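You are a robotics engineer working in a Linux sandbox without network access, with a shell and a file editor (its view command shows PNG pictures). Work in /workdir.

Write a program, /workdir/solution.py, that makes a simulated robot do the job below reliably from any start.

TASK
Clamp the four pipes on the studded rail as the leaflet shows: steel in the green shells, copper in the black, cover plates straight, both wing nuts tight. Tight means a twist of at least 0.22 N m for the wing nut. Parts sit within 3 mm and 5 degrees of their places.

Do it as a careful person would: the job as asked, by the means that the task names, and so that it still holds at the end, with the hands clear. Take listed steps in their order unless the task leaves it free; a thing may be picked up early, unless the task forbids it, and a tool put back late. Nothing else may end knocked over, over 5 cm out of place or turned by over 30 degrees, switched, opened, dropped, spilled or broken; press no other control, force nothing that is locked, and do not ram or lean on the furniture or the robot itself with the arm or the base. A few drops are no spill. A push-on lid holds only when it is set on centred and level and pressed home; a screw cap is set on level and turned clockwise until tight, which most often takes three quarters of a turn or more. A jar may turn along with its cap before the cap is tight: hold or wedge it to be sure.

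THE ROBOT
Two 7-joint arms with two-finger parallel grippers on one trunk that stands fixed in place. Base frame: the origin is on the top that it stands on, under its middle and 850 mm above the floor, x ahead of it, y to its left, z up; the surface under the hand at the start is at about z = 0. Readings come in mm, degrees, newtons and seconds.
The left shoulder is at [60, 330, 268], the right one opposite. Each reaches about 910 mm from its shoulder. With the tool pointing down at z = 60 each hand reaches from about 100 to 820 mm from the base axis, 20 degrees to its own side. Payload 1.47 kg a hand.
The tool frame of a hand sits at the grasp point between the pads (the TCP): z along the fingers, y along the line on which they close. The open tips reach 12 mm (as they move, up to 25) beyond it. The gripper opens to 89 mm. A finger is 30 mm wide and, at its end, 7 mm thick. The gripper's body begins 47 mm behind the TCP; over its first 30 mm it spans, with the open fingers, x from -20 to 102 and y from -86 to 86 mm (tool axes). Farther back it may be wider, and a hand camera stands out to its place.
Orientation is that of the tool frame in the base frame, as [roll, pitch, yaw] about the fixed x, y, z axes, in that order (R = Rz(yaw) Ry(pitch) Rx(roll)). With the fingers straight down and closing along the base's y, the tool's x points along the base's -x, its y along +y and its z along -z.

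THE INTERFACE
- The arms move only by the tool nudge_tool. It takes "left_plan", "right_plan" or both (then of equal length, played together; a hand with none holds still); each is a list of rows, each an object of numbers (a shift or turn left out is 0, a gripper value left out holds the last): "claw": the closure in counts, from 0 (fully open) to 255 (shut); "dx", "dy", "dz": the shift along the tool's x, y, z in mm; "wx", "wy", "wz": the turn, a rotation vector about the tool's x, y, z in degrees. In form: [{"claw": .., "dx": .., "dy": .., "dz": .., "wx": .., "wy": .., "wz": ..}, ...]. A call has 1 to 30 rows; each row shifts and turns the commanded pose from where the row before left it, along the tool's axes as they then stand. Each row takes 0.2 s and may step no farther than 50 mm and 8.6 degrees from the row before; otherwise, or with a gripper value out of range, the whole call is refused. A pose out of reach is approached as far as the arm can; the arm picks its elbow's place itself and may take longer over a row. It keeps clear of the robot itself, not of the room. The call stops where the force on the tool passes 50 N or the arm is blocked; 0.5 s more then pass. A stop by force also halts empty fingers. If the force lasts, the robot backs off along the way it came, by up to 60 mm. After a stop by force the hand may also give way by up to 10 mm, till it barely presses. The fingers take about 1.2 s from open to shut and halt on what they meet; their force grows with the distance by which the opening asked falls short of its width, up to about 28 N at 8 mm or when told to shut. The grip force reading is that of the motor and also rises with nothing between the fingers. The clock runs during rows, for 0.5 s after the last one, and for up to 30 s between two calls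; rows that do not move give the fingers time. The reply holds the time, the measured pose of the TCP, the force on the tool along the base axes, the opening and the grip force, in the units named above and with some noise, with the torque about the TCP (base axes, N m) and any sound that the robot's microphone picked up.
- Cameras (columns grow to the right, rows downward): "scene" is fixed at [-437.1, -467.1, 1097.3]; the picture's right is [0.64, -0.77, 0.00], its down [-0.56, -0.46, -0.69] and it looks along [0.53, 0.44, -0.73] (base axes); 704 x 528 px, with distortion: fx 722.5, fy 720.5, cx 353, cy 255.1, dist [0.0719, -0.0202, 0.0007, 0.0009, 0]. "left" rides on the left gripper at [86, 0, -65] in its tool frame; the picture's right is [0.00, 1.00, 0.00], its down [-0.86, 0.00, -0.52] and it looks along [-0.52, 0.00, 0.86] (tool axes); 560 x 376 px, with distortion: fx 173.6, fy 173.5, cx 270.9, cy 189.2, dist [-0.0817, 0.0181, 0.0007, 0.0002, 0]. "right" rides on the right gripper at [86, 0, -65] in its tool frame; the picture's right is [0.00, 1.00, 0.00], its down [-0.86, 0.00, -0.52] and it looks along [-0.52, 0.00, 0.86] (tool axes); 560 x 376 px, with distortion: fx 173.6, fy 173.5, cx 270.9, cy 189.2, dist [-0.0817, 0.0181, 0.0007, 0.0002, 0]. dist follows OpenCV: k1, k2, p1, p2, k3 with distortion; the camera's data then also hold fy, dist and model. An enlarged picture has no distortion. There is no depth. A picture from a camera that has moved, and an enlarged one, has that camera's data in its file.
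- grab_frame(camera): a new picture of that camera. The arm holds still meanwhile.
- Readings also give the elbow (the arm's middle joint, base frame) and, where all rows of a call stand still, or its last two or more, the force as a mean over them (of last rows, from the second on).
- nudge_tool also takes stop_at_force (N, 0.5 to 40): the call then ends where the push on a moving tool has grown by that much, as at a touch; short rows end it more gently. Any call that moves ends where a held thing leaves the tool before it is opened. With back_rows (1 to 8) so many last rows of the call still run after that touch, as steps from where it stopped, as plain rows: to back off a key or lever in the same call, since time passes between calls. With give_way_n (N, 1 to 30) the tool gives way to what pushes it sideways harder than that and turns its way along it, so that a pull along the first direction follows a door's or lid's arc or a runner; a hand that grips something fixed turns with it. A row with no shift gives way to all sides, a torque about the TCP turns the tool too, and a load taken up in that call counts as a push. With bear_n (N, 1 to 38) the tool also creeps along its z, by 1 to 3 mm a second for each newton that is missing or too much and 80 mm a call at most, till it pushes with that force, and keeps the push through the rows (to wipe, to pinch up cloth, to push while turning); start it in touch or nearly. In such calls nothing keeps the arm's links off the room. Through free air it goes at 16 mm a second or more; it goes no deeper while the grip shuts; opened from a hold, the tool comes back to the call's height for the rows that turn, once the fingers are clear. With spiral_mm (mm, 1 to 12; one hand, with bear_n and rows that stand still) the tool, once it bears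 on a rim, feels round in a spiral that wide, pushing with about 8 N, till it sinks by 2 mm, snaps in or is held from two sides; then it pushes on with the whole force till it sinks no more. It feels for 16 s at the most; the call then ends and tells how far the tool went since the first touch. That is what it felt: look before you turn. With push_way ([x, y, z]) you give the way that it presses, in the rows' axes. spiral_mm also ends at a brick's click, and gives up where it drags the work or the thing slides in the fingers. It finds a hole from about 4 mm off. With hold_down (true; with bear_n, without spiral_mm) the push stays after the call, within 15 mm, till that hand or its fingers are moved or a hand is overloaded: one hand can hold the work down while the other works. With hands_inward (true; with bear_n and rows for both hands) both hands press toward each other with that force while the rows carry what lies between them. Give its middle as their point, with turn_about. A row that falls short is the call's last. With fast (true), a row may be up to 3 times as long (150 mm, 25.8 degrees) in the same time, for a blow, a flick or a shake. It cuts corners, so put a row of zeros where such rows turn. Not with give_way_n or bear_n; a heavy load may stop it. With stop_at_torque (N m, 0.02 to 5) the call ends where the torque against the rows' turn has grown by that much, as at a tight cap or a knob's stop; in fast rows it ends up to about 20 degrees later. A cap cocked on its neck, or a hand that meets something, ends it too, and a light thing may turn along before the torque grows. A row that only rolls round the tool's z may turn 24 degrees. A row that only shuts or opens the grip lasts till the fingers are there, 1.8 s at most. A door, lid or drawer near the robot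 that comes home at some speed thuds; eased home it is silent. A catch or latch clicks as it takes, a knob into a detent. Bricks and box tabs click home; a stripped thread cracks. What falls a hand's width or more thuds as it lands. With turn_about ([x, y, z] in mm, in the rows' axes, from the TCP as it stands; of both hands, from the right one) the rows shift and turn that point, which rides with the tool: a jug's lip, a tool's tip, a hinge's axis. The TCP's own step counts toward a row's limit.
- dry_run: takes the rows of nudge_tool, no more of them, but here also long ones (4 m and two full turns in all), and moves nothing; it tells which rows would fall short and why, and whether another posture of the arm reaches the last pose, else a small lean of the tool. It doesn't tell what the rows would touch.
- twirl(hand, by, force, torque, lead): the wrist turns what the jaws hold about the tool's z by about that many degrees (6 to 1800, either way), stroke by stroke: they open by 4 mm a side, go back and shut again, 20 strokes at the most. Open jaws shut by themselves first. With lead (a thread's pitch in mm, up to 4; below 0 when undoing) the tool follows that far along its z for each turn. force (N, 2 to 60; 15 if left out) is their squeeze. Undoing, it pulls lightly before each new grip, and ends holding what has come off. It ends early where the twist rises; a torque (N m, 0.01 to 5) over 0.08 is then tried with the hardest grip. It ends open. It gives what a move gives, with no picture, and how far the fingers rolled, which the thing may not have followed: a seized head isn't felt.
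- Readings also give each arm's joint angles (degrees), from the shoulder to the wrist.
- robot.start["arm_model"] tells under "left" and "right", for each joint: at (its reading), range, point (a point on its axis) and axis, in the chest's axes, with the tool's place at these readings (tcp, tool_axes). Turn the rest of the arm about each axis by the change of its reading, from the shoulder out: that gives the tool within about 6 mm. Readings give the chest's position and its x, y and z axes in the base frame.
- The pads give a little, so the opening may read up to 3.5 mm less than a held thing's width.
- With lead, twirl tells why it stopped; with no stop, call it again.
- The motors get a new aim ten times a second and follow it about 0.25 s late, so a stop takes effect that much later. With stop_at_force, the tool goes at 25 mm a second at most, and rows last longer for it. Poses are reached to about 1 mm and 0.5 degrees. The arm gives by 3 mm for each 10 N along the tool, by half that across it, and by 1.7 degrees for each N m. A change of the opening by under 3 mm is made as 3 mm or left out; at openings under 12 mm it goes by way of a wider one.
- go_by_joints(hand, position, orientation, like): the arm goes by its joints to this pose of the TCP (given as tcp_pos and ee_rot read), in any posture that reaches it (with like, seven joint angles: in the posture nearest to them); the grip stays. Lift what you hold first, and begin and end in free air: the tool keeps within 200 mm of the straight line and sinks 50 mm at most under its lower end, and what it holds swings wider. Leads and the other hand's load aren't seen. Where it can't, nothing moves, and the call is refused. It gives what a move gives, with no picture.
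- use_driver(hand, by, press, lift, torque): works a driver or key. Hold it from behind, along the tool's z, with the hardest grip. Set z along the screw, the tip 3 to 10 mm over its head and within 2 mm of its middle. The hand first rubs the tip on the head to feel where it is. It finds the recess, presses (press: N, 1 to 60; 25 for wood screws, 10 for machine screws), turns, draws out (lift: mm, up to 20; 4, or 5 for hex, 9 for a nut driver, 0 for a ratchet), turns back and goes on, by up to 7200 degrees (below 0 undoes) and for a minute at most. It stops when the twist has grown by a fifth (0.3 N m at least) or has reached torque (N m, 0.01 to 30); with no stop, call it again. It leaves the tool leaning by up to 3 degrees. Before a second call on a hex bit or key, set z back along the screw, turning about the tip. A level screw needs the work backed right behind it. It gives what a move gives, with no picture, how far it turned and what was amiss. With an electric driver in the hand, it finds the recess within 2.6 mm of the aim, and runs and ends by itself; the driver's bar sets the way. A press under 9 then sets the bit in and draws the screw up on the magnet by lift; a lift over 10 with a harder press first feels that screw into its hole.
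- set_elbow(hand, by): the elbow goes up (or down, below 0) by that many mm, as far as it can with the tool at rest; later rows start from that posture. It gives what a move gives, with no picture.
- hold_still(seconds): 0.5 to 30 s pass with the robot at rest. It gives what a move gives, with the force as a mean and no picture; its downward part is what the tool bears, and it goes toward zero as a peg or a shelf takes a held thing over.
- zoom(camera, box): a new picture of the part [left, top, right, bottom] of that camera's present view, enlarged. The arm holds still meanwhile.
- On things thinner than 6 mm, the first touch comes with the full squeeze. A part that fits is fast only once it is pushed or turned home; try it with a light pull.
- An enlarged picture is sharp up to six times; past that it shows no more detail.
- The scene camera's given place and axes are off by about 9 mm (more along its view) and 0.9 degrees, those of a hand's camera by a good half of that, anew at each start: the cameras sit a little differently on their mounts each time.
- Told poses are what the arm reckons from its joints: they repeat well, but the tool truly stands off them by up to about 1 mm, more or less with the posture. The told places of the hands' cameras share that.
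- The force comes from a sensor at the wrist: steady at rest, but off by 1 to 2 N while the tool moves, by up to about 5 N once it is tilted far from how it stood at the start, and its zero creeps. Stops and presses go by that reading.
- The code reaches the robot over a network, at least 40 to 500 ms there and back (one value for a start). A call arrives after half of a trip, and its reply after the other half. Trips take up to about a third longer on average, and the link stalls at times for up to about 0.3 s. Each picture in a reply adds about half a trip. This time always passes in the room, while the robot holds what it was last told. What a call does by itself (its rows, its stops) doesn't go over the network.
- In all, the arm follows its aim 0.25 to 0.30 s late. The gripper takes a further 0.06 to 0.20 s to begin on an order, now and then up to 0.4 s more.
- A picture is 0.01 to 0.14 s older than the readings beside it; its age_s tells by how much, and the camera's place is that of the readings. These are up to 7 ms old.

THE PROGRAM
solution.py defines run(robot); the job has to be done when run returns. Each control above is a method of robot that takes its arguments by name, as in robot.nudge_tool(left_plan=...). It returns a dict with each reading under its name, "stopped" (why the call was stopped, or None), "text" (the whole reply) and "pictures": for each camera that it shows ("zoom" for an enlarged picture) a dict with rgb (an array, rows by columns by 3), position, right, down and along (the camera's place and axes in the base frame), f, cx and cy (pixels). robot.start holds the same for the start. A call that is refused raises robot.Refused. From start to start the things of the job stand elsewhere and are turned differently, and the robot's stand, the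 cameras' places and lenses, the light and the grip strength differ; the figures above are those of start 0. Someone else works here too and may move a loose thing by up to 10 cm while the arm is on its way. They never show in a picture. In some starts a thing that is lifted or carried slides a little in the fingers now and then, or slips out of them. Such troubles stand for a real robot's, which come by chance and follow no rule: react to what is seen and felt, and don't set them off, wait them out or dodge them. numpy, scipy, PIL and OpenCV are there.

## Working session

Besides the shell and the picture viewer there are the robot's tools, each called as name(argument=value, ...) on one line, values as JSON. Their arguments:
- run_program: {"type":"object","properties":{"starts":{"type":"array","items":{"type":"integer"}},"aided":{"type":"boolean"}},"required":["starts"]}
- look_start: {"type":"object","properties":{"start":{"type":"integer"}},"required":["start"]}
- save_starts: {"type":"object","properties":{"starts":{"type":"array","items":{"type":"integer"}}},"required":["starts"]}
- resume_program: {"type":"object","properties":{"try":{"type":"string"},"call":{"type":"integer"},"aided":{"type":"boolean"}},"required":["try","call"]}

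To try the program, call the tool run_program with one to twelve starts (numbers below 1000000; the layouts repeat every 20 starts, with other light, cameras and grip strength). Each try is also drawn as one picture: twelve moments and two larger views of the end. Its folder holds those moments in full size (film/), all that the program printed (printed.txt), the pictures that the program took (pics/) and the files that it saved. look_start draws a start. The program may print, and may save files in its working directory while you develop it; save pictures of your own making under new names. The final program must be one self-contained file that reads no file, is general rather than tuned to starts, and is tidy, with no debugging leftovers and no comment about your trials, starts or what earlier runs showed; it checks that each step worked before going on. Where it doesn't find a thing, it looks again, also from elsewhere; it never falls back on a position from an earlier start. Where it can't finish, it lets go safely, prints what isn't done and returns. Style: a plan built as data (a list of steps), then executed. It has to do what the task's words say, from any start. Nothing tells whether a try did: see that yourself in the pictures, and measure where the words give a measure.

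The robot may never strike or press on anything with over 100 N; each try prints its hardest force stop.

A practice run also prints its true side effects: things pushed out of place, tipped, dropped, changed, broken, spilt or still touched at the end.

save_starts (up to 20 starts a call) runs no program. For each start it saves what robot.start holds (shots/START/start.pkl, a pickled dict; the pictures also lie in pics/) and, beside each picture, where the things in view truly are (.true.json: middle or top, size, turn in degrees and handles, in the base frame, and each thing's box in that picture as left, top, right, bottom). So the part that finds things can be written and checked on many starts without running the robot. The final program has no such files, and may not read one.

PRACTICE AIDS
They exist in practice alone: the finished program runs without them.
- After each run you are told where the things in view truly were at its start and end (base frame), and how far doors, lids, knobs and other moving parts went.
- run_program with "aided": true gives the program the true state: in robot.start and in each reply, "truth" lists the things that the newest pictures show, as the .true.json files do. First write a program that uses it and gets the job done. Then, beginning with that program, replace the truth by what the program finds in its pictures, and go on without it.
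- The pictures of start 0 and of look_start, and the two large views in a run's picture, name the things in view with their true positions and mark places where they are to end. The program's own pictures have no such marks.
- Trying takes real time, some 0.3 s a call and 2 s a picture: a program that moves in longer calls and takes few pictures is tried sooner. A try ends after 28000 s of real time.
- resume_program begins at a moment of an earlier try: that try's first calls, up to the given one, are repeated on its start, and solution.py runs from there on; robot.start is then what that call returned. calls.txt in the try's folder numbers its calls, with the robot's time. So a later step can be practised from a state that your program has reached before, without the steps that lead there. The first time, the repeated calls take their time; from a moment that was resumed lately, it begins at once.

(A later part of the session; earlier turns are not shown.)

```bash
cd /workdir && cat src/e3_find.py src/e4_setup.py
```

```text
# ---------------------------------------------------------------- finding parts

@dataclass
class Fit:
    quality: float
    evidence: float
    pose: np.ndarray


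def laid(kind, pose, height):
    """A pose raised or lowered until the part's lowest point is at a height."""
    return shift(z=height - apply(pose, kind.shape.corners)[:, 2].min()) @ pose


def seated(cell, kind, pose, eye, flat=False):
    """A pose slid along the line of sight until the part touches what is under it; if flat, what is under its middle."""
    way = (pose[:3, 3] - eye) / (eye[2] - pose[2, 3])
    steps = np.arange(-30, 40, 0.2)[:, None, None] * way
    points = apply(pose, kind.shape.points[::3]) + steps
    touching = (points[..., 2] <= cell.ground(pose[:3, 3] + steps if flat else points) + 0.1).any(1)
    return shift(*steps[np.argmax(touching), 0]) @ pose


def lying_poses(cell, kind, point, margin):
    """The poses in which a part may lie at a point: flat on something, or leaning over the board's edge."""
    bases = [(np.eye(4), float(cell.ground(point)))]
    local = apply(inverse(cell.board @ BOARD[0]), point)[:2]
    for axis, beyond in enumerate(np.abs(local) - BOARD[1][:2]):
        if -margin < beyond < kind.shape.half[0]:
            edge = np.cross(UP, cell.board[:3, axis] * np.sign(local[axis]))
            bases += [(twist([0, 0, 0, *edge * tilt]), 0.0) for tilt in (14, 28)]
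    for rest, (tilt, height) in itertools.product(kind.rests, bases):
        for yaw in np.arange(0, 180 if abs(rest[2, 2]) > 0.99 else 360, kind.yaw_step):
            yield laid(kind, shift(*point) @ tilt @ turn(z=yaw) @ rest, height)


def fit_part(views, kind, pose, solids, spread, reaches, axes=np.eye(4)):
    """The fit near a pose; the spread is along and round the given axes."""
    pose = refine(views, kind.shape, kind.colour, pose, spread, reaches, solids, axes)
    return Fit(*judge(views, kind.shape, kind.colour, pose, solids), pose)


def fit_pipe(view, kind, pose, solids, along, aside):
    """The fit of a pipe that may lie so far along and aside from a pose, by the coloured caps on its ends."""
    tint, eye = view.tone @ np.float32(kind.cap_tint), view.camera[:3, 3]
    ring = np.array([(x, *point) for x in (-109, 109) for point in arc(0, 0, kind.shape.half[1], count=73)])
    points, normals = apply(pose, ring), unit(ring * (0, 1, 1)) @ pose[:3, :3].T
    facing = (unit(eye - points) * normals).sum(1) > 0.25
    seen = facing & view.shows(view.where(points), 6) & ~hidden_by([*solids, *view.fingers()], eye, points)
    if seen.sum() < 10:
        return Fit(0.0, 0.0, pose)
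    for fineness in (1, 0.25):
        steps = [np.linspace(-reach, reach, count) * fineness for reach, count in ((along, 25), (aside, 13), (aside / 2, 7))]
        moves = np.array(list(itertools.product(*steps)))
        trials = np.array([pose @ twist([x, y, 0, 0, 0, yaw]) for x, y, yaw in moves])
        inner, cap, outer = (sample(tint, view.where(apply(trials, ring[seen] * (1 + x / 109, 1, 1)))) for x in (-2.5, 0, 2.5))
        merits = (cap - 0.6 * inner - 0.4 * outer).sum(1)
        pose = trials[np.argmax(merits * (1 - moves ** 2 @ (0, 0.003, 0.015)))]
    return Fit(merits.max() / max(seen.sum(), 0.5 * facing.sum()), merits.max(), pose)


def polish(cell, views, kind, pose, solids):
    """The best fit of a lying part near a pose; it lies flat unless a tilt fits clearly better."""
    eye, depth = views[0].camera[:3, 3], 0.01 if len(views) < 2 else 2
    if kind.cap_tint:
        return fit_pipe(views[-1], kind, seated(cell, kind, pose, eye), solids, 10, 8)
    free = fit_part(views, kind, seated(cell, kind, pose, eye), solids, [4, 4, depth, 7, 7, 7], [4, 3, 2, 1.5])
    free = fit_part(views, kind, seated(cell, kind, free.pose, eye), solids, [3, 3, depth, 5, 5, 5], [2, 1.2, 0.8])
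    ups = [(rest @ twin)[2, :3] for rest in kind.rests for twin in kind.twins]
    up = min(ups, key=lambda up: angle(up, free.pose[2, :3]))
    if (tilt := angle(up, free.pose[2, :3])) > 16:
        return free
    level = seated(cell, kind, free.pose @ aligning(up, free.pose[2, :3]), eye, flat=True)
    flat = fit_part(views, kind, level, solids, [3, 3, 0.01, 0.01, 0.01, 4], [2.5, 1.5, 1, 0.8])
    return flat if flat.quality > free.quality - 0.07 * (tilt < 7) else free


def level_wings(cell, pose):
    """A nut's pose with its wings as level as the ground lets them be: it rolls at the least touch."""
    ups = [(rest @ twin)[2, :3] for rest in NUT.rests for twin in NUT.twins if rest[2, 0] == 0]
    level = pose @ aligning(min(ups, key=lambda up: angle(up, pose[2, :3])), pose[2, :3])
    height = cell.ground(pose[:3, 3] + [(*edge, 0) for edge in arc(0, 0, 4)]).max()
    for roll in sorted(range(-36, 37, 3), key=abs):
        trial = laid(NUT, level @ turn(z=roll), height)
        points = apply(trial, NUT.shape.points)
        if (points[:, 2] > cell.ground(points) - 0.5).all():
            return trial
    return pose


def identify(cell, views, kind, point, radius, guess=None, without=None):
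    """The best fit of a part within a radius of a point, in any way that it may lie."""
    solids = in_the_way(views, cell.screens(without), point, radius + kind.shape.half[0])
    expected = [] if guess is None else [polish(cell, views, kind, guess, solids)]
    if expected and kind.cap_tint:
        return expected[0]
    scanners = [Scanner(view, kind.colour, view.scale(point), kind.grain) for view in views]
    trials = [scanners[0].place(kind.shape, pose, radius) for pose in lying_poses(cell, kind, point, radius)]
    trials.sort(key=lambda trial: -trial[0])
    for scanner in scanners[1:]:
        eye = views[0].camera[:3, 3]
        trials = [(merit + scanner.place(kind.shape, seated(cell, kind, pose, eye), 4)[0], pose) for merit, pose in trials[:40]]
        trials.sort(key=lambda trial: -trial[0])
    fits = expected + [polish(cell, views, kind, pose, solids) for _, pose in trials[:kind.trials]]
    fit = max(fits, key=lambda fit: fit.evidence)
    return Fit(fit.quality, fit.evidence, level_wings(cell, fit.pose)) if kind is NUT else fit


def signs_of(view, kind, size):
    """For each pixel, how much it looks like a piece of a part of this kind and size."""
    span = size * view.scale(view.point(view.size / 2, 20))
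    edges = np.sort([blur(layer, 0.35 * span) for layer in view.edges()], 0)
    if kind is NUT:
        return blur(cv2.dilate(view.likeness(kind.colour), np.ones((9, 9))), 0.2 * span) * edges[:4].mean(0) / 0.25
    return view.likeness(kind.colour) * np.minimum(edges[-1 if kind.cap_tint else -3] / 0.04, 1)


def likely_points(cell, view, kind):
    """Points at which a view may show a part that is not yet known, the likeliest first."""
    step, size = 3, min(kind.shape.half[0], 40)
    xs, ys = np.meshgrid(np.arange(-300, 320, step), np.arange(-620, 560, step), indexing='ij')
    grid = apply(cell.board, np.c_[xs.ravel(), ys.ravel(), np.full(xs.size, 20)])
    pixels = view.where(grid).reshape(*xs.shape, 2)
    signs = sample(signs_of(view, kind, size), pixels) * view.shows(pixels)
    while True:
        lit = np.flatnonzero(signs > 0.02)
        hiding = [(pose, half + 5) for pose, half in cell.screens() + view.robot]
        signs.flat[lit[hidden_by(hiding, view.camera[:3, 3], grid[lit])]] = 0
        heap = blur(signs, 0.45 * size / step)
        if heap.max() < 0.12:
            return
        point = grid[np.argmax(heap)]
        signs[np.linalg.norm(grid - point, axis=1).reshape(xs.shape) < size] = 0
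        yield point


def examine(cell, hand, kind, point, radius, guess=None):
    """Looks closely round a point, and adds the part that shows there, if there is a new one."""
    fit = identify(cell, [snap(hand, point, kind.shape.half[0] + radius)], kind, point, radius, guess)
    if fit.quality > kind.least and distance_to_boxes(fit.pose[None, :3, 3], cell.screens())[0] > 6:
        cell.parts.append(Part(kind, fit.pose))
        return True
    return False


def discover(cell, view, kind):
    """Adds the parts that a view shows, at their places on the board or elsewhere."""
    for home in apply(cell.board, np.reshape(kind.homes, (-1, 3))):
        if view.shows(view.where(home), 30) and distance_to_boxes(home[None], cell.screens())[0] > 3:
            examine(cell, view.hand, kind, home, 8, shift(*home - cell.board[:3, 3]) @ cell.board)
    failures = 0
    for point in likely_points(cell, view, kind):
        if failures > 2 or cell.count(kind) >= kind.count:
            break
        failures += not examine(cell, view.hand, kind, point, 0.5 * kind.shape.half[0] + 6)


def survey(cell, kinds, near=None):
    """Looks over the bench, from one side and then from another, until all parts of these kinds are known."""
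    spots, views = list(apply(cell.board, SPOTS)), []
    if near is not None:
        spots = [near, near] + sorted(spots, key=lambda spot: np.linalg.norm(spot - near))
    for spot in spots * 2:
        missing, key = [kind for kind in kinds if cell.count(kind) < kind.count], tuple(np.round(spot / 20))
        if not missing:
            break
        if hand := go_to_see(cell, spot, 310, (14, 4, 26), unlike=cell.eyes.get(key)):
            views.append(snap(hand, spot, 190))
            cell.eyes[key] = views[-1].camera[:3, 3]
            for kind in missing:
                discover(cell, views[-1], kind)
    return views

# ---------------------------------------------------------------- finding the board and the rail

CLEAR_HEIGHT = 400.0        # at this height the fingers are above all that stands on the bench


def fit_camera(views, camera):
    """The camera's place on the tool, near a guess, from which the fingers would show as they do."""
    shapes = [finger_shape(view.gap) for view in views]
    for spread, reaches in (([6, 6, 8, 0.01, 0.01, 0.01], [9, 6, 4, 2.5, 1.5, 1]), ([3, 3, 3, 0.6, 0.6, 0.6], [1.5, 1, 0.7, 0.7])):
        sights = [(view, shape, 'black', [], lambda six: inverse(camera @ twist(six))) for view, shape in zip(views, shapes)]
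        camera = camera @ twist(adjust(sights, spread, reaches))
    outlines = [Outline(view, shape, inverse(camera)) for view, shape in zip(views, shapes)]
    evidence = sum(outline.evidence('black') for outline in outlines)
    return Fit(evidence / (sum(outline.weights.sum() for outline in outlines) + 1), evidence, camera)


def calibrate(hand):
    """Finds how a hand's camera sits on its mount; where the fingers show poorly, against another background."""
    guesses = [CAMERA] + [CAMERA @ shift(x, y, z) for x, y in arc(0, 0, 8, count=7) for z in (-7, 7)]
    fits = []
    for yaw in (None, 180, 0):
        if yaw is not None:
            hand.travel([shift(320, hand.chain.points[0, 1] / 2, CLEAR_HEIGHT) @ turn(z=yaw) @ DOWN])
        views = []
        for gap in (30, WIDE_OPEN):
            hand.open(gap)
            corners = itertools.product((16, -16), (hand.gap / 2 + 10, -hand.gap / 2 - 10), (finger_reach(hand.gap), -12))
            views.append(snap(hand, apply(hand.pose, list(corners)), 14))
        fits += [fit_camera(views, guess) for guess in guesses]
        best = max(fits, key=lambda fit: fit.quality)
        if best.quality > 0.45:
            break
    if best.quality < 0.2:
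        raise Trouble(f'the {hand.side} camera does not show its fingers')
    hand.camera = best.pose


def match_board(view):
    """The board's pose at which its outline best parts grey from wood, and how many mm of it do."""
    step, low, high = 4, np.array([-300, -1000]), np.array([900, 1100])
    xs, ys = np.meshgrid(*map(np.arange, low, high, (step, step)), indexing='ij')
    pixels = view.where(np.dstack([xs, ys, np.full(xs.shape, BOARD_TOP / 2)]))
    wood = (sample(view.likeness('wood'), pixels) - 0.5) * view.shows(pixels)
    across, along = np.meshgrid(*[np.arange(-150, 151) * step] * 2, indexing='ij')
    matches = []
    for yaw in np.arange(-24, 25, 1.5):
        local = apply(inverse(turn(z=yaw) @ BOARD[0]), np.dstack([across, along, 0 * along]))
        beyond = (np.abs(local[..., :2]) - BOARD[1][:2]).max(-1)
        merits = cv2.filter2D(wood, -1, np.sign(beyond) * (np.abs(beyond) < 16), borderType=cv2.BORDER_CONSTANT)
        best = np.argmax(merits)
        matches.append((merits.flat[best] * step * step / 16, shift(xs.flat[best], ys.flat[best]) @ turn(z=yaw)))
    return max(matches, key=lambda match: match[0])


def refine_board(cell, views, spread, reaches):
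    cell.board = refine(views, BOARD_SHAPE, 'steel', cell.board, [spread, spread, 0.01, 0.01, 0.01, spread / 4], reaches, cell.screens())


def find_board(cell):
    hand = cell.hands[0]
    for y in (0, -150, 150):
        hand.travel([shift(310, y, CLEAR_HEIGHT) @ turn(z=180) @ DOWN])
        view = snap(hand, (250, y, 0), 700)
        length, board = match_board(view)
        if length > 600:
            cell.board = cell.rail = board
            refine_board(cell, [view], 5, [10, 6, 4, 3])
            cell.rail = cell.board
            return
    raise Trouble('the board was not found')


def fit_rail(cell, views, rail, spread, reaches):
    """The fit of the rail and the shells on it, near a pose."""
    placed = [part for part in cell.parts if part.placed]
    pieces = [(RAIL, None, shift(z=SEAT), None)] + [(part.kind.shape, part.kind.colour, inverse(cell.rail) @ part.pose, part)
                                                    for part in placed if part.kind in (GREEN, BLACK)]
    others = {piece[3]: [solid for part in cell.parts if part is not piece[3] and part.pose[2, 3] > SEAT for solid in part.solids()]
              for piece in pieces}
    sights = [(view, shape, colour, moved(rail @ inverse(cell.rail), others[part]) + view.fingers(),
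               lambda six, seen=inverse(view.camera) @ rail, place=place: seen @ twist(six) @ place)
              for view in views for shape, colour, place, part in pieces]
    six = adjust(sights, spread, reaches)
    outlines = [(Outline(view, shape, place(six), solids), colour) for view, shape, colour, solids, place in sights]
    evidence = sum(outline.evidence(colour) for outline, colour in outlines)
    return Fit(evidence / (sum(outline.weights.sum() for outline, _ in outlines) + 50), evidence, rail @ twist(six))


def view_rail(cell, hand, height, margin):
    """Views of the rail from above each stud, from two sides that are as far apart as the arm allows."""
    views, corners = [], apply(cell.rail, [(x, y, SEAT) for x in (-50, 50) for y in (-100, 100)])
    for y, yaws in ((-STUD_Y, (180, 0, 90, -90)), (STUD_Y, (0, 180, -90, 90))):
        tools = [cell.rail @ shift(0, y, height) @ turn(z=yaw) @ DOWN for yaw in yaws]
        for tool in itertools.islice((tool for tool in tools if hand.postures([tool], hand.body(), margin=15)), 2):
            with contextlib.suppress(Trouble):
                hand.travel([tool])
                views.append(snap(hand, corners, margin))
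    return views


def straighten_camera(hand, views, rail):
    """Turns a hand's camera about the finger tips until its views agree on where the bare rail is."""
    def camera(values):
        return shift(z=22) @ turn(*values[6:]) @ shift(z=-22) @ hand.camera

    sights = [(view, RAIL, None, view.fingers(),
               lambda values, tool=view.tool: inverse(tool @ camera(values)) @ rail @ twist(values[:6]) @ shift(z=SEAT)) for view in views]
    hand.camera = camera(adjust(sights, [2, 2, 0.1, 0.01, 0.01, 1, 0.7, 0.7, 0.7], [4, 3, 2, 1.5, 1, 0.7]))


def measure_rail(cell, hand):
    """The rail's pose as one arm finds it."""
    hand.open(WIDE_OPEN)
    for radius, yaws, height in ((25, 6, 255), (120, 40, 330)):
        if len(views := view_rail(cell, hand, height, radius)) < 2:
            continue
        top = cell.rail @ shift(z=SEAT)
        scanner = Scanner(views[0], None, views[0].scale(top[:3, 3]), 1.2)
        _, top = max((scanner.place(RAIL, top @ turn(z=yaw), radius) for yaw in np.arange(-yaws, yaws + 1, 1.5)), key=lambda trial: trial[0])
        fit = max((fit_rail(cell, views, guess, [3, 3, 2, 0.01, 0.01, 1.5], [4, 3, 2, 1.5, 1, 1, 0.7])
                   for guess in (top @ shift(z=-SEAT), cell.rail)), key=lambda fit: fit.evidence)
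        if fit.quality > 0.1:
            if not any(part.placed for part in cell.parts):
                straighten_camera(hand, views, shift(z=-fit.pose[2, 3]) @ fit.pose)
                fit = fit_rail(cell, views, fit.pose, [2, 2, 2, 0.01, 0.01, 1], [3, 2, 1.5, 1, 0.7])
            return shift(z=-fit.pose[2, 3]) @ fit.pose
    raise Trouble('the rail was not found')


def find_rail(cell, hand):
    """Measures the rail anew, and takes what is on it along."""
    rail = inverse(hand.bias) @ measure_rail(cell, hand)
    for part in cell.parts:
        if part.pose[2, 3] > SEAT:
            part.pose = rail @ inverse(cell.rail) @ part.pose
    cell.rail = rail


def get_ready(cell):
    """Finds the board, the rail and the parts."""
    for hand in cell.hands:
        hand.retreat(shift(z=max(CLEAR_HEIGHT - hand.aim[2, 3], 0)) @ hand.aim)
    for hand in cell.hands:
        calibrate(hand)
    find_board(cell)
    right, left = cell.hands
    find_rail(cell, right)
    with contextlib.suppress(Trouble):
        left.bias = measure_rail(cell, left) @ inverse(cell.rail)
    views = survey(cell, [PLATE, GREEN, BLACK, NUT]) + survey(cell, [COPPER, STEEL], apply(cell.board, STEEL.homes[1]))
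    refine_board(cell, views, 3, [4, 3, 2, 1.5, 1])
    if apart(cell.board, cell.rail)[0] < 8:
        cell.board = shift(*cell.rail[:3, 3] - cell.board[:3, 3]) @ cell.board
```

```bash
cd /workdir && cat src/f_choose.py
```

```text
# ---------------------------------------------------------------- choosing a grip

EASY_REACH = (380, -150)        # round here an arm can come at a part from any side


@dataclass
class Carry:
    """One way to take a part and put it somewhere."""
    hand: Hand
    grip: Grip
    opening: float
    goal: np.ndarray
    final: bool
    taking: np.ndarray      # the arm's postures at both ends
    setting: np.ndarray


def finger_room(solids, tools, gaps, backs=(0,)):
    """How far the gripper stays from the solids at each tool pose, at these openings and distances back."""
    return room_for(solids, tools, np.vstack([gripper_balls(gap) - (0, 0, back, 0) for gap in gaps for back in backs]))


def room_for(solids, tools, balls):
    centres = apply(tools, balls[:, :3])
    middle = centres.mean((0, 1))
    reach = np.linalg.norm(centres - middle, axis=2).max() + 50
    near = [solid for solid in solids if distance_to_boxes(middle[None], [solid])[0] < reach]
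    return (distance_to_boxes(centres, near) - balls[:, 3]).min(1)


def openings(width):
    return min(width + 16, WIDE_OPEN), min(width + 8, WIDE_OPEN)


def failures(part, grip):
    """How often a grip like this one has failed on the part."""
    return sum(other.width == grip.width and apart(other.pose, grip.pose)[1] < 20 for other in part.shunned)


def usable_grips(cell, part):
    """The grips that leave room round the fingers where the part lies, as (cost, grip, opening)."""
    solids, found = cell.solids(part), []
    grips = [grip for grip in part.kind.grips if (part.pose @ grip.pose)[2, 2] < -0.45 and failures(part, grip) < 2
             and (grip.up is None or angle(grip.up, part.pose[2, :3]) < 10)]
    for width in {grip.width for grip in grips}:
        group = [grip for grip in grips if grip.width == width]
        tools = part.pose @ np.array([grip.pose for grip in group])
        shut = finger_room(solids, tools, [width])
        group, tools, shut = [grip for grip, room in zip(group, shut) if room > 0.5], tools[shut > 0.5], shut[shut > 0.5]
        for extra, opening in enumerate(openings(width) if group else ()):
            rooms = np.minimum(shut, finger_room(solids, tools, [opening], (0, 20)))
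            found += [(grip.cost + 0.3 * extra + 1.5 / (room + 0.5) + 1 + tool[2, 2] + 1.5 * failures(part, grip), grip, opening)
                      for grip, tool, room in zip(group, tools, rooms) if room > 0.5]
    return sorted(found, key=lambda entry: entry[0])


def way_in(tool):
    """The poses through which the tool takes a part."""
    return [tool @ shift(z=-HOVER), tool @ shift(z=-HOVER / 2), tool, shift(z=LIFT) @ tool]


def headroom(kind, pose):
    """The height above a pose from which a part is let down, or to which it is lifted."""
    return max(STUD_TIP + 12 - (pose[2, 3] - kind.shape.half[2]), LIFT) if pose[2, 3] > SEAT else LIFT


def way_down(kind, goal, grip_pose):
    """The poses through which the tool sets a part down and leaves it; on its stud a nut is also turned."""
    tool, drop = goal @ grip_pose, headroom(kind, goal)
    turning = [tool @ turn(z=yaw) for yaw in (45, 90, 135, 185)] if kind is NUT and goal[2, 3] > SEAT else []
    return [shift(z=drop) @ tool, shift(z=drop / 2) @ tool, shift(z=1.5) @ tool, tool @ shift(z=-30), *turning]


def choose_carry(cell, part, usable, goals, final):
    """The best of the usable grips that also serves at one of the goals, or None."""
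    solids, goals = cell.solids(part), np.array(goals)
    best, least, tried, trials = None, np.inf, set(), 0
    for cost, grip, opening in usable:
        if cost > least or trials > 60:
            break
        tools = goals @ grip.pose
        lean = 1 + tools[:, 2, 2]
        rooms = np.zeros(len(goals))
        steep = lean < (0.15 if final else 0.6)
        if steep.any():
            rooms[steep] = finger_room(solids, shift(z=0.8) @ tools[steep], [grip.width, openings(grip.width)[1]])
        costs = cost + 1.5 / (np.maximum(rooms, 0) + 1) + (15 if final else 1) * lean
        for hand in cell.hands:
            heading = hand.side, *np.round(grip.pose[:3, 1:3].ravel(), 1)
            choices = [i for i in np.argsort(costs) if rooms[i] > 0.5 and costs[i] < least and (heading, i) not in tried]
            if not choices or heading in tried:
                continue
            trials += 1
            taking = hand.postures(way_in(part.pose @ grip.pose), gripper_balls(opening))
            if not taking:
                tried.add(heading)
            for i in choices[:8] if taking else ():
                tried.add((heading, i))
                setting = hand.postures(way_down(part.kind, goals[i], grip.pose), gripper_balls(grip.width), without=part)
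                if not setting:
                    continue
                total = costs[i] + max(taking[0][0] + setting[0][0] - 200, 0) / 200 + 0.3 * (hand.side == 'left')
                if total < least:
                    best, least = Carry(hand, grip, opening, goals[i], final, taking[0][1], setting[0][1]), total
    return best


def room_round(cell, part, points):
    """How much room the gripper would have round a part at each of these points, which lie on one level."""
    others = [(pose, half) for pose, half in cell.solids(part) if pose[2, 3] + half[2] > points[0, 2] + 1]
    return np.minimum(distance_to_boxes(points + 6 * UP, others), distance_to_boxes(points + 70 * UP, others) - 40)


def handiness(cell, part, points):
    return np.minimum(room_round(cell, part, points), 75) - 0.12 * np.linalg.norm(points[:, :2] - EASY_REACH, axis=1)


def free_spots(cell, part, count=3):
    """Places on the board with room all round, where a part can be put down to be taken anew."""
    grid = apply(cell.board, list(itertools.product(range(-60, 250, 15), range(-385, 385, 15), [BOARD_TOP])))
    merit = np.where(room_round(cell, part, grid) > part.kind.shape.half[0] + 8, handiness(cell, part, grid), -np.inf)
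    spots = []
    while len(spots) < count and np.isfinite(merit.max()):
        spots.append(grid[np.argmax(merit)])
        merit[np.linalg.norm(grid - spots[-1], axis=1) < 70] = -np.inf
    return spots


def overturn(pose, goals):
    """By how much a part has to be tipped to stand as at one of its goals."""
    return min(angle(pose[2, :3], goal[2, :3]) for goal in goals)


def plan_carry(cell, part, goals):
    """A carry to one of the goals, or else to a free spot where the part lies better."""
    kind = part.kind
    usable = usable_grips(cell, part)
    if carry := choose_carry(cell, part, [entry for entry in usable if entry[1].final], goals, True):
        return carry
    upright, on_side = ([rest @ twin for rest in kind.rests for twin in kind.twins[:2]
                         if abs(rest[2, 0]) < 0.01 and abs(overturn(rest @ twin, goals) - tipped) < 1] for tipped in (0, 90))
    rocking = [turn(x=tilt) @ upright[0] for tilt in (26, -26)]       # it falls upright from these
    stages = [(upright[:1], usable), (rocking, usable), (on_side, usable)]
    if kind is NUT and overturn(part.pose, goals) > 45:
        stages = [(rocking, [entry for entry in usable if entry[1].up is not None]), (on_side, usable)]
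    spots = free_spots(cell, part)
    for rests, grips in stages:
        stops = [laid(kind, shift(*spot) @ turn(z=yaw) @ rest, BOARD_TOP) for spot in spots for rest in rests for yaw in range(0, 360, 45)]
        if stops and (carry := choose_carry(cell, part, grips, stops, False)):
            return carry
    return None


# ---------------------------------------------------------------- raking a part out of a tight place

@dataclass
class Poker:
    """What a part is pushed with: the shut fingers, or a pipe that a hand has taken."""
    hands: list
    balls: np.ndarray
    end: np.ndarray         # its end in the tool's frame, with z pointing away from the hand
    half: np.ndarray        # half the sizes of that end
    hover: float
    pipe: Part = None
    fetch: Carry = None


@dataclass
class Rake:
    """One way to push a part over the bench."""
    poker: Poker
    hand: Hand
    start: np.ndarray       # the tool's pose behind the part
    way: np.ndarray
    posture: np.ndarray = None

    def pose(self, share=0.0, back=0.0):
        """The tool's pose after a share of the way, drawn back by a distance."""
        return shift(*share * self.way) @ self.start @ shift(*-back * self.poker.end[:3, 2])

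    def poses(self):
        hover = self.poker.hover
        return [self.pose(*stage) for stage in ((0, hover), (0, hover / 2), (0, 0), (0.33, 0), (0.67, 0), (1, 0), (1, hover / 2))]


def pokers(cell):
    """The fingers first, and then pipes for the places that are too narrow for them."""
    yield Poker(cell.hands, gripper_balls(0), shift(z=finger_reach(0)), np.array([16, 6.7]), HOVER)
    pipes = [part for part in cell.parts if part.kind.cap_tint and part.pose[2, 3] < SEAT]
    for pipe, side in itertools.product(sorted(pipes, key=lambda pipe: (pipe.kind is STEEL, pipe.pose[1, 3]))[:1], (1, -1)):
        usable = [entry for entry in usable_grips(cell, pipe) if side * inverse(entry[1].pose)[0, 3] > 25]
        if fetch := choose_carry(cell, pipe, usable, [pipe.pose], False):
            held, outward = inverse(fetch.grip.pose), -np.sign(fetch.grip.pose[0, 3])
            balls = np.vstack([gripper_balls(fetch.grip.width), np.c_[apply(held, pipe.kind.balls[:, :3]), pipe.kind.balls[:, 3]]])
            end = held @ shift(outward * pipe.kind.shape.half[0]) @ turn(y=90 * outward)
            yield Poker([fetch.hand], balls, end, pipe.kind.shape.half[1:], 2 * HOVER, pipe, fetch)


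def free_ways(cell, part):
    """The shifts that slide a part to a handier place without its meeting anything, the best first."""
    start = np.r_[part.pose[:2, 3], cell.ground(part.pose[:3, 3])]
    ways = np.array([(*way, 0) for length in (30, 60, 120) for way in arc(0, 0, length)]) @ cell.board[:3, :3].T
    gains = handiness(cell, part, start + ways) - handiness(cell, part, start[None]) - 0.05 * np.linalg.norm(ways, axis=1)
    others = [(pose, half) for pose, half in cell.solids(part) if pose[2, 3] + half[2] > start[2] + 1]
    outline = apply(part.pose, part.kind.shape.points[::7])
    least = min(distance_to_boxes(outline, others).min(), 3) - 0.5
    for gain, way in sorted(zip(gains, ways), key=lambda pair: -pair[0]):
        stays_level = (cell.ground(start + way + [(*edge, 0) for edge in arc(0, 0, 15)]) <= start[2]).all()
        if gain > 0 and stays_level and distance_to_boxes(outline + np.linspace(0, way, 15)[:, None], others).min() > least:
            yield way


def poses_behind(cell, part, poker, way, stances):
    """For each stance (yaw, two leans, and a place by the part), the tool's pose with the poker's end let down
    until it all but touches the part or the bench, the room that a push from there has, and its merit."""
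    shape, ahead = part.kind.shape, unit(way)
    aside, points = np.cross(UP, ahead), apply(part.pose, np.vstack([shape.points[::3], shape.filling]))
    ends = np.tile(shift(*part.pose[:3, 3]), (len(stances), 1, 1))
    ends[:, :3, :3] = (Rotation.from_rotvec(stances[:, :1] * UP, degrees=True).as_matrix() @ DOWN[:3, :3]
                       @ Rotation.from_rotvec(stances[:, 1:4] * (1, 1, 0), degrees=True).as_matrix())
    ends[:, :3, 3] += stances[:, 3:] @ (-ahead, aside)
    local = (points - ends[:, None, :3, 3]) @ ends[:, :3, :3]
    under = (np.abs(local[..., :2]) < poker.half + 1.5).all(2)
    height = part.pose[2, 3] - cell.ground(part.pose[:3, 3]) - np.abs(ends[:, 2, :2]) @ poker.half
    depths = np.minimum(np.where(under, local[..., 2], 99).min(1) - 1.5, (2 - height) / ends[:, 2, 2])
    ends[:, :3, 3] += depths[:, None] * ends[:, :3, 2]
    local -= 8 * (ahead @ ends[:, :3, :3])[:, None]
    bites = np.minimum((poker.half - np.abs(local[..., :2])).min(2), depths[:, None] - local[..., 2])
    off_centre = np.abs((bites > 0) @ ((points - part.pose[:3, 3]) @ aside)) / ((bites > 0).sum(1) + 1e-6)
    rake, solids = Rake(poker, None, ends @ inverse(poker.end), way), cell.solids(part)
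    shaft = poker.balls[apply(inverse(poker.end), poker.balls[:, :3])[:, 2] < -12]
    rooms = np.min([bites.max(1) - 1.5, *[room_for(part.solids(), rake.pose(back=back), shaft) for back in (0, 15, 35)],
                    *[room_for(solids, pose, poker.balls) for pose in [rake.pose(back=15), *rake.poses()]]], 0)
    flatness = np.abs(ends[:, :3, 1] @ ahead)
    return rake.start, rooms, 3 * np.minimum(rooms, 1.9) + bites.max(1) / 2 + flatness - 2 * ends[:, 2, 2] - off_centre / 4


def best_poses_behind(cell, part, poker, way):
    """The poses from which a push has room, the best first, found by trying stances at random and improving the best."""
    size = part.kind.shape.half[0]
    stances, found = cell.random.uniform((-180, -55, -55, -size, -size), (180, 55, 55, size + 30, size), (800, 5)), []
    for need in (-25, -12, -6, -3, -1.5, 1):
        tools, rooms, merits = poses_behind(cell, part, poker, way, stances)
        found += zip(merits[rooms > 1], tools[rooms > 1])
        if rooms.max() < need:
            break
        stances = np.repeat(stances[np.argsort(-merits)[:30]], 10, 0)
        stances += cell.random.normal(0, (6, 4, 4, 2, 3), stances.shape)
    chosen = []
    for _, tool in sorted(found, key=lambda entry: -entry[0]):
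        if len(chosen) < 10 and all(apart(tool, other)[1] > 15 for other in chosen):
            chosen.append(tool)
    return chosen


def plan_rake(cell, part):
    """A push that leaves a part where it is easier to take, or None."""
    ways = list(itertools.islice(free_ways(cell, part), 30))
    for poker in pokers(cell):
        for way in ways:
            for tool, hand in itertools.product(best_poses_behind(cell, part, poker, way), poker.hands):
                rake = Rake(poker, hand, tool, way)
                if postures := hand.postures(rake.poses(), poker.balls, without=part):
                    rake.posture = postures[0][1]
                    return rake
    return None
```

```bash
cd /workdir && cat src/g_handle.py src/h_job.py
```

```text
# ---------------------------------------------------------------- taking and putting

def look_at(hand, part, margin):
    return snap(hand, apply(part.pose, part.kind.shape.corners), margin)


def nearest_twin(kind, pose, like):
    return min((pose @ twin for twin in kind.twins), key=lambda twin: apart(twin, like)[1])


def fit_on_rail(cell, view, part, pose):
    """The fit of a part near a level pose on the rail."""
    kind, solids = part.kind, [solid for other in cell.parts if other is not part for solid in other.solids()]
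    if kind.cap_tint:
        return fit_pipe(view, kind, pose, solids, 20, 1.5)
    fits = [fit_part([view], kind, pose @ turn(z=yaw), solids, [2, 2, 0.01, 0.01, 0.01, 5], [3, 2, 1.2, 0.8, 0.6]) for yaw in (0, 9, -9)]
    return max(fits, key=lambda fit: fit.evidence)


def remeasure(cell, hand, part, radius):
    """Measures a part anew from where the hand is; it is lost if it does not show within the radius."""
    kind, view = part.kind, look_at(hand, part, radius + 8)
    if part.pose[2, 3] > SEAT:
        fit = fit_on_rail(cell, view, part, part.pose)
    else:
        fit = identify(cell, [view], kind, part.pose[:3, 3], radius, part.pose, part)
    if fit.quality > kind.least:
        part.pose = nearest_twin(kind, fit.pose, part.pose)
    elif kind.cap_tint or part.pose[2, 3] < SEAT:       # what is on a stud cannot have left it
        cell.lose(part)
        raise Trouble(f'the {kind.name} is not where it was')


def grasp(hand, part, grip):
    """Goes in along the fingers and shuts them on the part."""
    tool, opening = part.pose @ grip.pose, hand.gap
    short, narrow = (1.5, max(grip.width - 3.7, 1.5)) if grip.final else (5, 3)      # any hold will do to lay a nut elsewhere
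    hand.approach(tool @ shift(z=-30))
    if not hand.feel(tool, 5) or apart(hand.pose, tool)[0] < short:
        hand.shut()
        if narrow < hand.gap < grip.width + short + 0.5:
            x, _, z, _, pitch, _ = untwist(inverse(hand.pose) @ tool)
            hand.load, hand.load_pose = part, twist([x, 0, z, 0, pitch, 0]) @ inverse(grip.pose)
            return
        hand.open(opening)
    hand.retreat(tool @ shift(z=-HOVER))
    raise Trouble(f'the fingers did not get hold of the {part.kind.name}')


def seen_in_hand(hand):
    """The load's pose in the tool's frame, as the camera shows it."""
    part, pose = hand.load, hand.pose @ hand.load_pose
    if part.kind.cap_tint:
        return hand.load_pose
    view = snap(hand, apply(pose, part.kind.shape.corners), 12)
    fit = fit_part([view], part.kind, pose, [], [3, 0.3, 2, 0.5, 5, 1], [4, 3, 2, 1.2, 0.8, 0.6], hand.pose)
    return inverse(hand.pose) @ fit.pose


def take(cell, part, carry):
    hand, grip, planned = carry.hand, carry.grip, part.pose
    hand.open(carry.opening)
    hand.travel(way_in(planned @ grip.pose), carry.taking)
    remeasure(cell, hand, part, 12)
    if max(apart(planned, part.pose)) > 9 or finger_room(cell.solids(part), (part.pose @ grip.pose)[None], [hand.gap, grip.width])[0] < -0.5:
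        raise Trouble(f'the {part.kind.name} needs another grip')
    grasp(hand, part, grip)
    hand.load_origin, hand.load_seen = part.pose, seen_in_hand(hand)
    hand.retreat(shift(z=headroom(part.kind, part.pose)) @ hand.aim)


def bring(hand, goal, like):
    """Carries the load to above a goal, and allows for its sliding in the fingers on the way."""
    kind = hand.load.kind
    hand.travel(way_down(kind, goal, inverse(hand.load_pose)), like)
    seen = seen_in_hand(hand)
    distance, degrees = apart(hand.load_seen, seen)
    if distance > 1 or degrees > 1.5:
        hand.load_pose, hand.load_seen = seen @ inverse(hand.load_seen) @ hand.load_pose, seen


def lower(hand, goal, start=12.0):
    """Lets the load down to a goal until it touches; a nut stays just short of that, or it may spring out."""
    tool = goal @ inverse(hand.load_pose)
    hand.approach(shift(z=start) @ tool)
    hand.feel(shift(z=0.5 if hand.load.kind is NUT else -2.5) @ tool, 3, 2)


def release(hand):
    """Opens a little, and draws back to where the camera sees the part."""
    rise, start = headroom(hand.load.kind, hand.load.pose), hand.aim
    hand.open(openings(hand.gap)[1])
    if start[2, 2] > -0.99:
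        hand.retreat(start @ shift(z=-30))
    hand.retreat(shift(z=start[2, 3] + rise - hand.aim[2, 3]) @ hand.aim)


def put_down(cell, hand, goal, like=PARKED):
    """Sets the load on the bench."""
    part = hand.load
    bring(hand, goal, like)
    lower(hand, goal)
    release(hand)
    part.pose = goal
    remeasure(cell, hand, part, 20)


def rake_out(cell, part, rake):
    """Pushes a part to where it can be taken."""
    hand, poker, planned = rake.hand, rake.poker, part.pose
    if poker.pipe:
        take(cell, poker.pipe, poker.fetch)
        hand.travel(rake.poses()[:1], rake.posture)
    else:
        hand.open(30)
        hand.travel(rake.poses()[:1], rake.posture)
        remeasure(cell, hand, part, 12)
        if apart(planned, part.pose)[0] > 4:
            raise Trouble(f'the {part.kind.name} needs another push')
        hand.shut()
    hand.approach(rake.pose(back=20))
    if not hand.feel(rake.pose(), 3, 3) or apart(hand.pose, rake.start)[0] < 2.5:
        hand.feel(rake.pose(1), 6)
        part.pose = shift(*0.6 * (hand.pose - rake.start)[:3, 3]) @ part.pose
        hand.retreat(shift(*-3 * unit(rake.way)) @ hand.aim)
    hand.retreat(hand.aim @ shift(*-poker.hover * poker.end[:3, 2]))
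    if poker.pipe:
        cell.lose(part)
        put_down(cell, hand, hand.load_origin, poker.fetch.taking)
    else:
        hand.open(50)
        remeasure(cell, hand, part, 15 + 0.6 * np.linalg.norm(rake.way))


# ---------------------------------------------------------------- mounting

PITCH, SNUG, TIGHT = 1.25, 0.13, 0.37       # the thread's pitch, and torques in N m


def above(hand, goal):
    """How high the load is above its goal."""
    return (hand.pose @ hand.load_pose)[2, 3] - goal[2, 3]


def pecks(hand, goal):
    """Sets the load on the stud's tip, at its goal and then round it; yields how far the stud goes into its hole."""
    rim = STUD_TIP - goal[2, 3] + hand.load.kind.shape.half[2]
    for x, y in [(0, 0), *arc(0, 0, 1.6, count=7), *arc(0, 0, 3.2, count=13)]:
        hand.glide(shift(x, y, rim + 4) @ goal @ inverse(hand.load_pose))
        hand.press(4, [{}] * 13, give_way_n=1.5)
        yield rim - above(hand, goal)
        hand.retreat(shift(z=rim + 4 - above(hand, goal)) @ hand.aim)


def measure_mounted(cell, hand, part):
    """The poses of a part and of the rail, as one view shows both."""
    points = apply(part.pose, part.kind.shape.corners)
    if part.kind.cap_tint:
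        points = np.vstack([part.pose[:3, 3], points[(points - part.pose[:3, 3]) @ hand.pose[:3, 0] > 0]])
    view = snap(hand, points, 25)
    fit = fit_on_rail(cell, view, part, part.pose)
    if fit.quality < 0.6 * part.kind.least:
        raise Trouble(f'the {part.kind.name} does not show in its place')
    return fit.pose, fit_rail(cell, [view], hand.bias @ cell.rail, [2, 2, 0.01, 0.01, 0.01, 1], [4, 3, 2, 1.2, 0.8, 0.6]).pose


def make_sure(cell, hand, part, grip, place):
    """Checks that a part sits in its place, and sets it right if it does not."""
    for _ in range(4):
        pose, rail = measure_mounted(cell, hand, part)
        distance, degrees = apart(rail, hand.bias @ cell.rail)
        if distance > 1.8 or degrees > 1:
            find_rail(cell, hand)
            rail = hand.bias @ cell.rail
        part.pose, goal = pose, nearest_twin(part.kind, rail @ place, pose)
        distance, degrees = apart(part.pose, goal)
        if distance < (2 if part.kind.cap_tint else 3) and degrees < 2.5:
            part.pose, part.placed = cell.rail @ place, True
            return
        hand.open(openings(grip.width)[1])
        hand.travel(way_in(part.pose @ grip.pose), hand.joints)
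        grasp(hand, part, grip)
        hand.glide(shift(z=1.5) @ hand.aim)
        lower(hand, goal, 1.5)
        release(hand)
        part.pose = goal
    raise Trouble(f'the {part.kind.name} does not stay in its place')


def lay_on(cell, carry, place):
    """Mounts the shell, pipe or plate that is held, giving way to whatever guides it."""
    hand, goal = carry.hand, carry.goal
    part = hand.load
    if part.kind.cap_tint:
        hand.approach(shift(z=12) @ goal @ inverse(hand.load_pose))
        hand.press(6, [{}] * 13, give_way_n=1.5)
    elif any(depth > 4 for depth in pecks(hand, goal)):
        for _ in range(3):
            if (height := above(hand, goal)) > 2.5:
                hand.press(4, [{}] * min(30, 5 + int(height / 1.5)), give_way_n=1.5)
    if not -3 < above(hand, goal) < (9 if part.kind.cap_tint else 5):
        raise Misfit(f'the {part.kind.name} did not come to its seat')
    aside = part.pose[:2, 3] - goal[:2, 3]
    release(hand)
    part.pose = shift(*aside) @ goal
    make_sure(cell, hand, part, carry.grip, place)


def start_thread(hand, goal):
    """Turns the nut onto its stud until it holds a light pull, and gives its pose then."""
    nut = hand.load
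    for depth in pecks(hand, goal):
        if depth < 1:
            continue
        first, down = nut.pose, -UP @ hand.aim[:3, :3]
        hand.press(5, [row(spin=7.5 * down)] * 24, give_way_n=1.5, turn_about=hand.load_pose[:3, 3].tolist())
        last = nut.pose
        hand.press(3, [{}] * 5, UP, give_way_n=1.5)
        if above(hand, last) < 2.5:
            return shift(*(first + last)[:2, 3] / 2 - goal[:2, 3], last[2, 3] - goal[2, 3]) @ goal @ turn(z=180)
        hand.nudge([row(spin=-7.5 * down)] * 24)
    raise Misfit('the thread did not take')


def screw_on(cell, carry, place):
    """Mounts the nut that is held, half a turn at a time, and tightens it."""
    hand, nut, grip = carry.hand, carry.hand.load, carry.grip.pose
    nut.pose, nut.placed = start_thread(hand, carry.goal), True
    turned, torque = 180.0, 0.0
    while torque < TIGHT:
        if turned > 172:
            hand.open(50)
            hand.nudge([{'wz': -22.5}] * 8)
            nut.pose, turned, idle, snug = nut.pose @ turn(z=180), turned - 180, hand.read('wrist_torque')[2], torque > SNUG / 2
            hand.glide(shift(z=1) @ nut.pose @ grip)
            hand.shut()
        start = hand.pose
        if snug:
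            hand.nudge([{'wz': 2.5}] * 2 + [{}] * 2)
        else:
            snug = hand.nudge([{'wz': 12, 'dz': PITCH / 30}] * 15, stop_at_torque=SNUG)
        degrees = (untwist(inverse(start) @ hand.pose)[5] + 90) % 360 - 90
        nut.pose, turned = nut.pose @ twist([0, 0, -PITCH * degrees / 360, 0, 0, -degrees]), turned + degrees
        torque = hand.read('wrist_torque')[2] - idle
        if nut.pose[2, 3] < carry.goal[2, 3] - 3:
            raise Trouble('the wing nut does not get tight')
    hand.open(50)
    hand.retreat(shift(z=HOVER) @ hand.aim)
    if nut.pose[2, 3] > carry.goal[2, 3] + 3:
        raise Trouble('the wing nut jams above its seat')

# ---------------------------------------------------------------- the job

@dataclass
class Step:
    words: str
    kind: Kind
    place: np.ndarray       # in the rail's frame
    mount: object = lay_on

    def goals(self, cell):
        turns = [turn(z=yaw) for yaw in range(0, 360, 45)] if self.kind is NUT else self.kind.twins
        return [cell.rail @ self.place @ twin for twin in turns]


def choose_part(cell, step):
    """The part that is easiest to bring to a step's place, and the carry or push that comes next for it."""
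    kind, goals = step.kind, step.goals(cell)
    if cell.count(kind) < kind.count:
        survey(cell, [kind], cell.last_seen.get(kind))
    parts = sorted((part for part in cell.parts if part.kind is kind and not part.placed),
                   key=lambda part: (part.pose[2, 3] < SEAT, round(overturn(part.pose, goals) / 45), part.pose[1, 3]))
    parts = [part for part in parts if overturn(part.pose, goals) < overturn(parts[0].pose, goals) + 100]
    for part in parts:
        if carry := plan_carry(cell, part, goals):
            return part, carry
    for part in parts:
        if part.pose[2, 3] < SEAT and (rake := plan_rake(cell, part)):
            return part, rake
    for part in parts:
        cell.lose(part)
    raise Impasse(f'no {kind.name} can be taken' if parts else f'no {kind.name} is to be found')


def let_go(cell, hand):
    """Puts what a hand holds back where it came from, else on a free spot, else on whatever is under it."""
    part, origin = hand.load, hand.load_origin
    elsewhere = [laid(part.kind, shift(*spot - origin[:3, 3]) @ origin, BOARD_TOP) for spot in free_spots(cell, part)]
    hand.retreat(shift(z=headroom(part.kind, part.pose)) @ hand.aim)
    for goal in [origin] * int(origin[2, 3] < SEAT) + elsewhere:
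        if hand.load:
            with contextlib.suppress(Trouble):
                put_down(cell, hand, goal)
    if hand.load:
        any(hand.feel(shift(z=-100) @ hand.aim) for _ in range(5))
        release(hand)
        cell.lose(part)


def recover(cell):
    """Empties the hands and brings them into the clear."""
    for hand in cell.hands:
        with contextlib.suppress(Trouble):
            if hand.load:
                let_go(cell, hand)
            if finger_room(cell.solids(), hand.pose[None], [hand.gap])[0] < 10:
                hand.open(max(hand.gap, 20))
                hand.retreat(hand.aim @ shift(z=-LIFT))


def carry_out(cell, step, attempts=20):
    done, impasses = sum(part.placed for part in cell.parts), 0
    for _ in range(attempts):
        try:
            part, move = choose_part(cell, step)
            if isinstance(move, Rake):
                rake_out(cell, part, move)
            else:
                part.shunned.append(move.grip)
                take(cell, part, move)
                if move.final:
                    move.goal = move.hand.bias @ move.goal
                    bring(move.hand, move.goal, move.setting)
                    return step.mount(cell, move, step.place)
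                put_down(cell, move.hand, move.goal, move.setting)
            part.shunned.clear()
        except Trouble as trouble:
            print(f'{step.words}: {trouble}')
            recover(cell)
            impasses += isinstance(trouble, Impasse)
            if impasses > 3 or sum(part.placed for part in cell.parts) > done:
                raise
            if isinstance(trouble, Misfit):
                find_rail(cell, move.hand)
    raise Trouble('every attempt failed')


STUDS, FLIPPED, ALONG_RAIL = (('left', STUD_Y), ('right', -STUD_Y)), turn(x=180), turn(z=90)
PLAN = [
    *[Step(f'green shell, grooves up, on the {stud} stud', GREEN, shift(0, y, 125)) for stud, y in STUDS],
    *[Step(f'{which} steel pipe', STEEL, shift(x, 0, 134.1) @ ALONG_RAIL) for which, x in (('far', 24), ('near', -24))],
    *[Step(f'green shell, grooves down, on the {stud} stud', GREEN, shift(0, y, 143.1) @ FLIPPED) for stud, y in STUDS],
    *[Step(f'black shell, grooves up, on the {stud} stud', BLACK, shift(0, y, 159.2)) for stud, y in STUDS],
    *[Step(f'{which} copper pipe', COPPER, shift(x, 0, 166.4) @ ALONG_RAIL) for which, x in (('far', 20), ('near', -20))],
    *[Step(f'black shell, grooves down, on the {stud} stud', BLACK, shift(0, y, 173.7) @ FLIPPED) for stud, y in STUDS],
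    *[Step(f'cover plate on the {stud} stud', PLATE, shift(0, y, 183.3)) for stud, y in STUDS],
    *[Step(f'wing nut tight on the {stud} stud', NUT, shift(0, y, 196.3), screw_on) for stud, y in STUDS],
]


def run(robot):
    cell, to_do = Cell(robot), list(PLAN)
    try:
        get_ready(cell)
        while to_do:
            carry_out(cell, to_do[0])
            print(f'Done: {to_do.pop(0).words}')
    except Trouble as trouble:
        print(f'Stopped: {trouble}. Not done: {"; ".join(step.words for step in to_do)}.')
    for hand in cell.hands:
        with contextlib.suppress(Trouble):
            hand.park()
```

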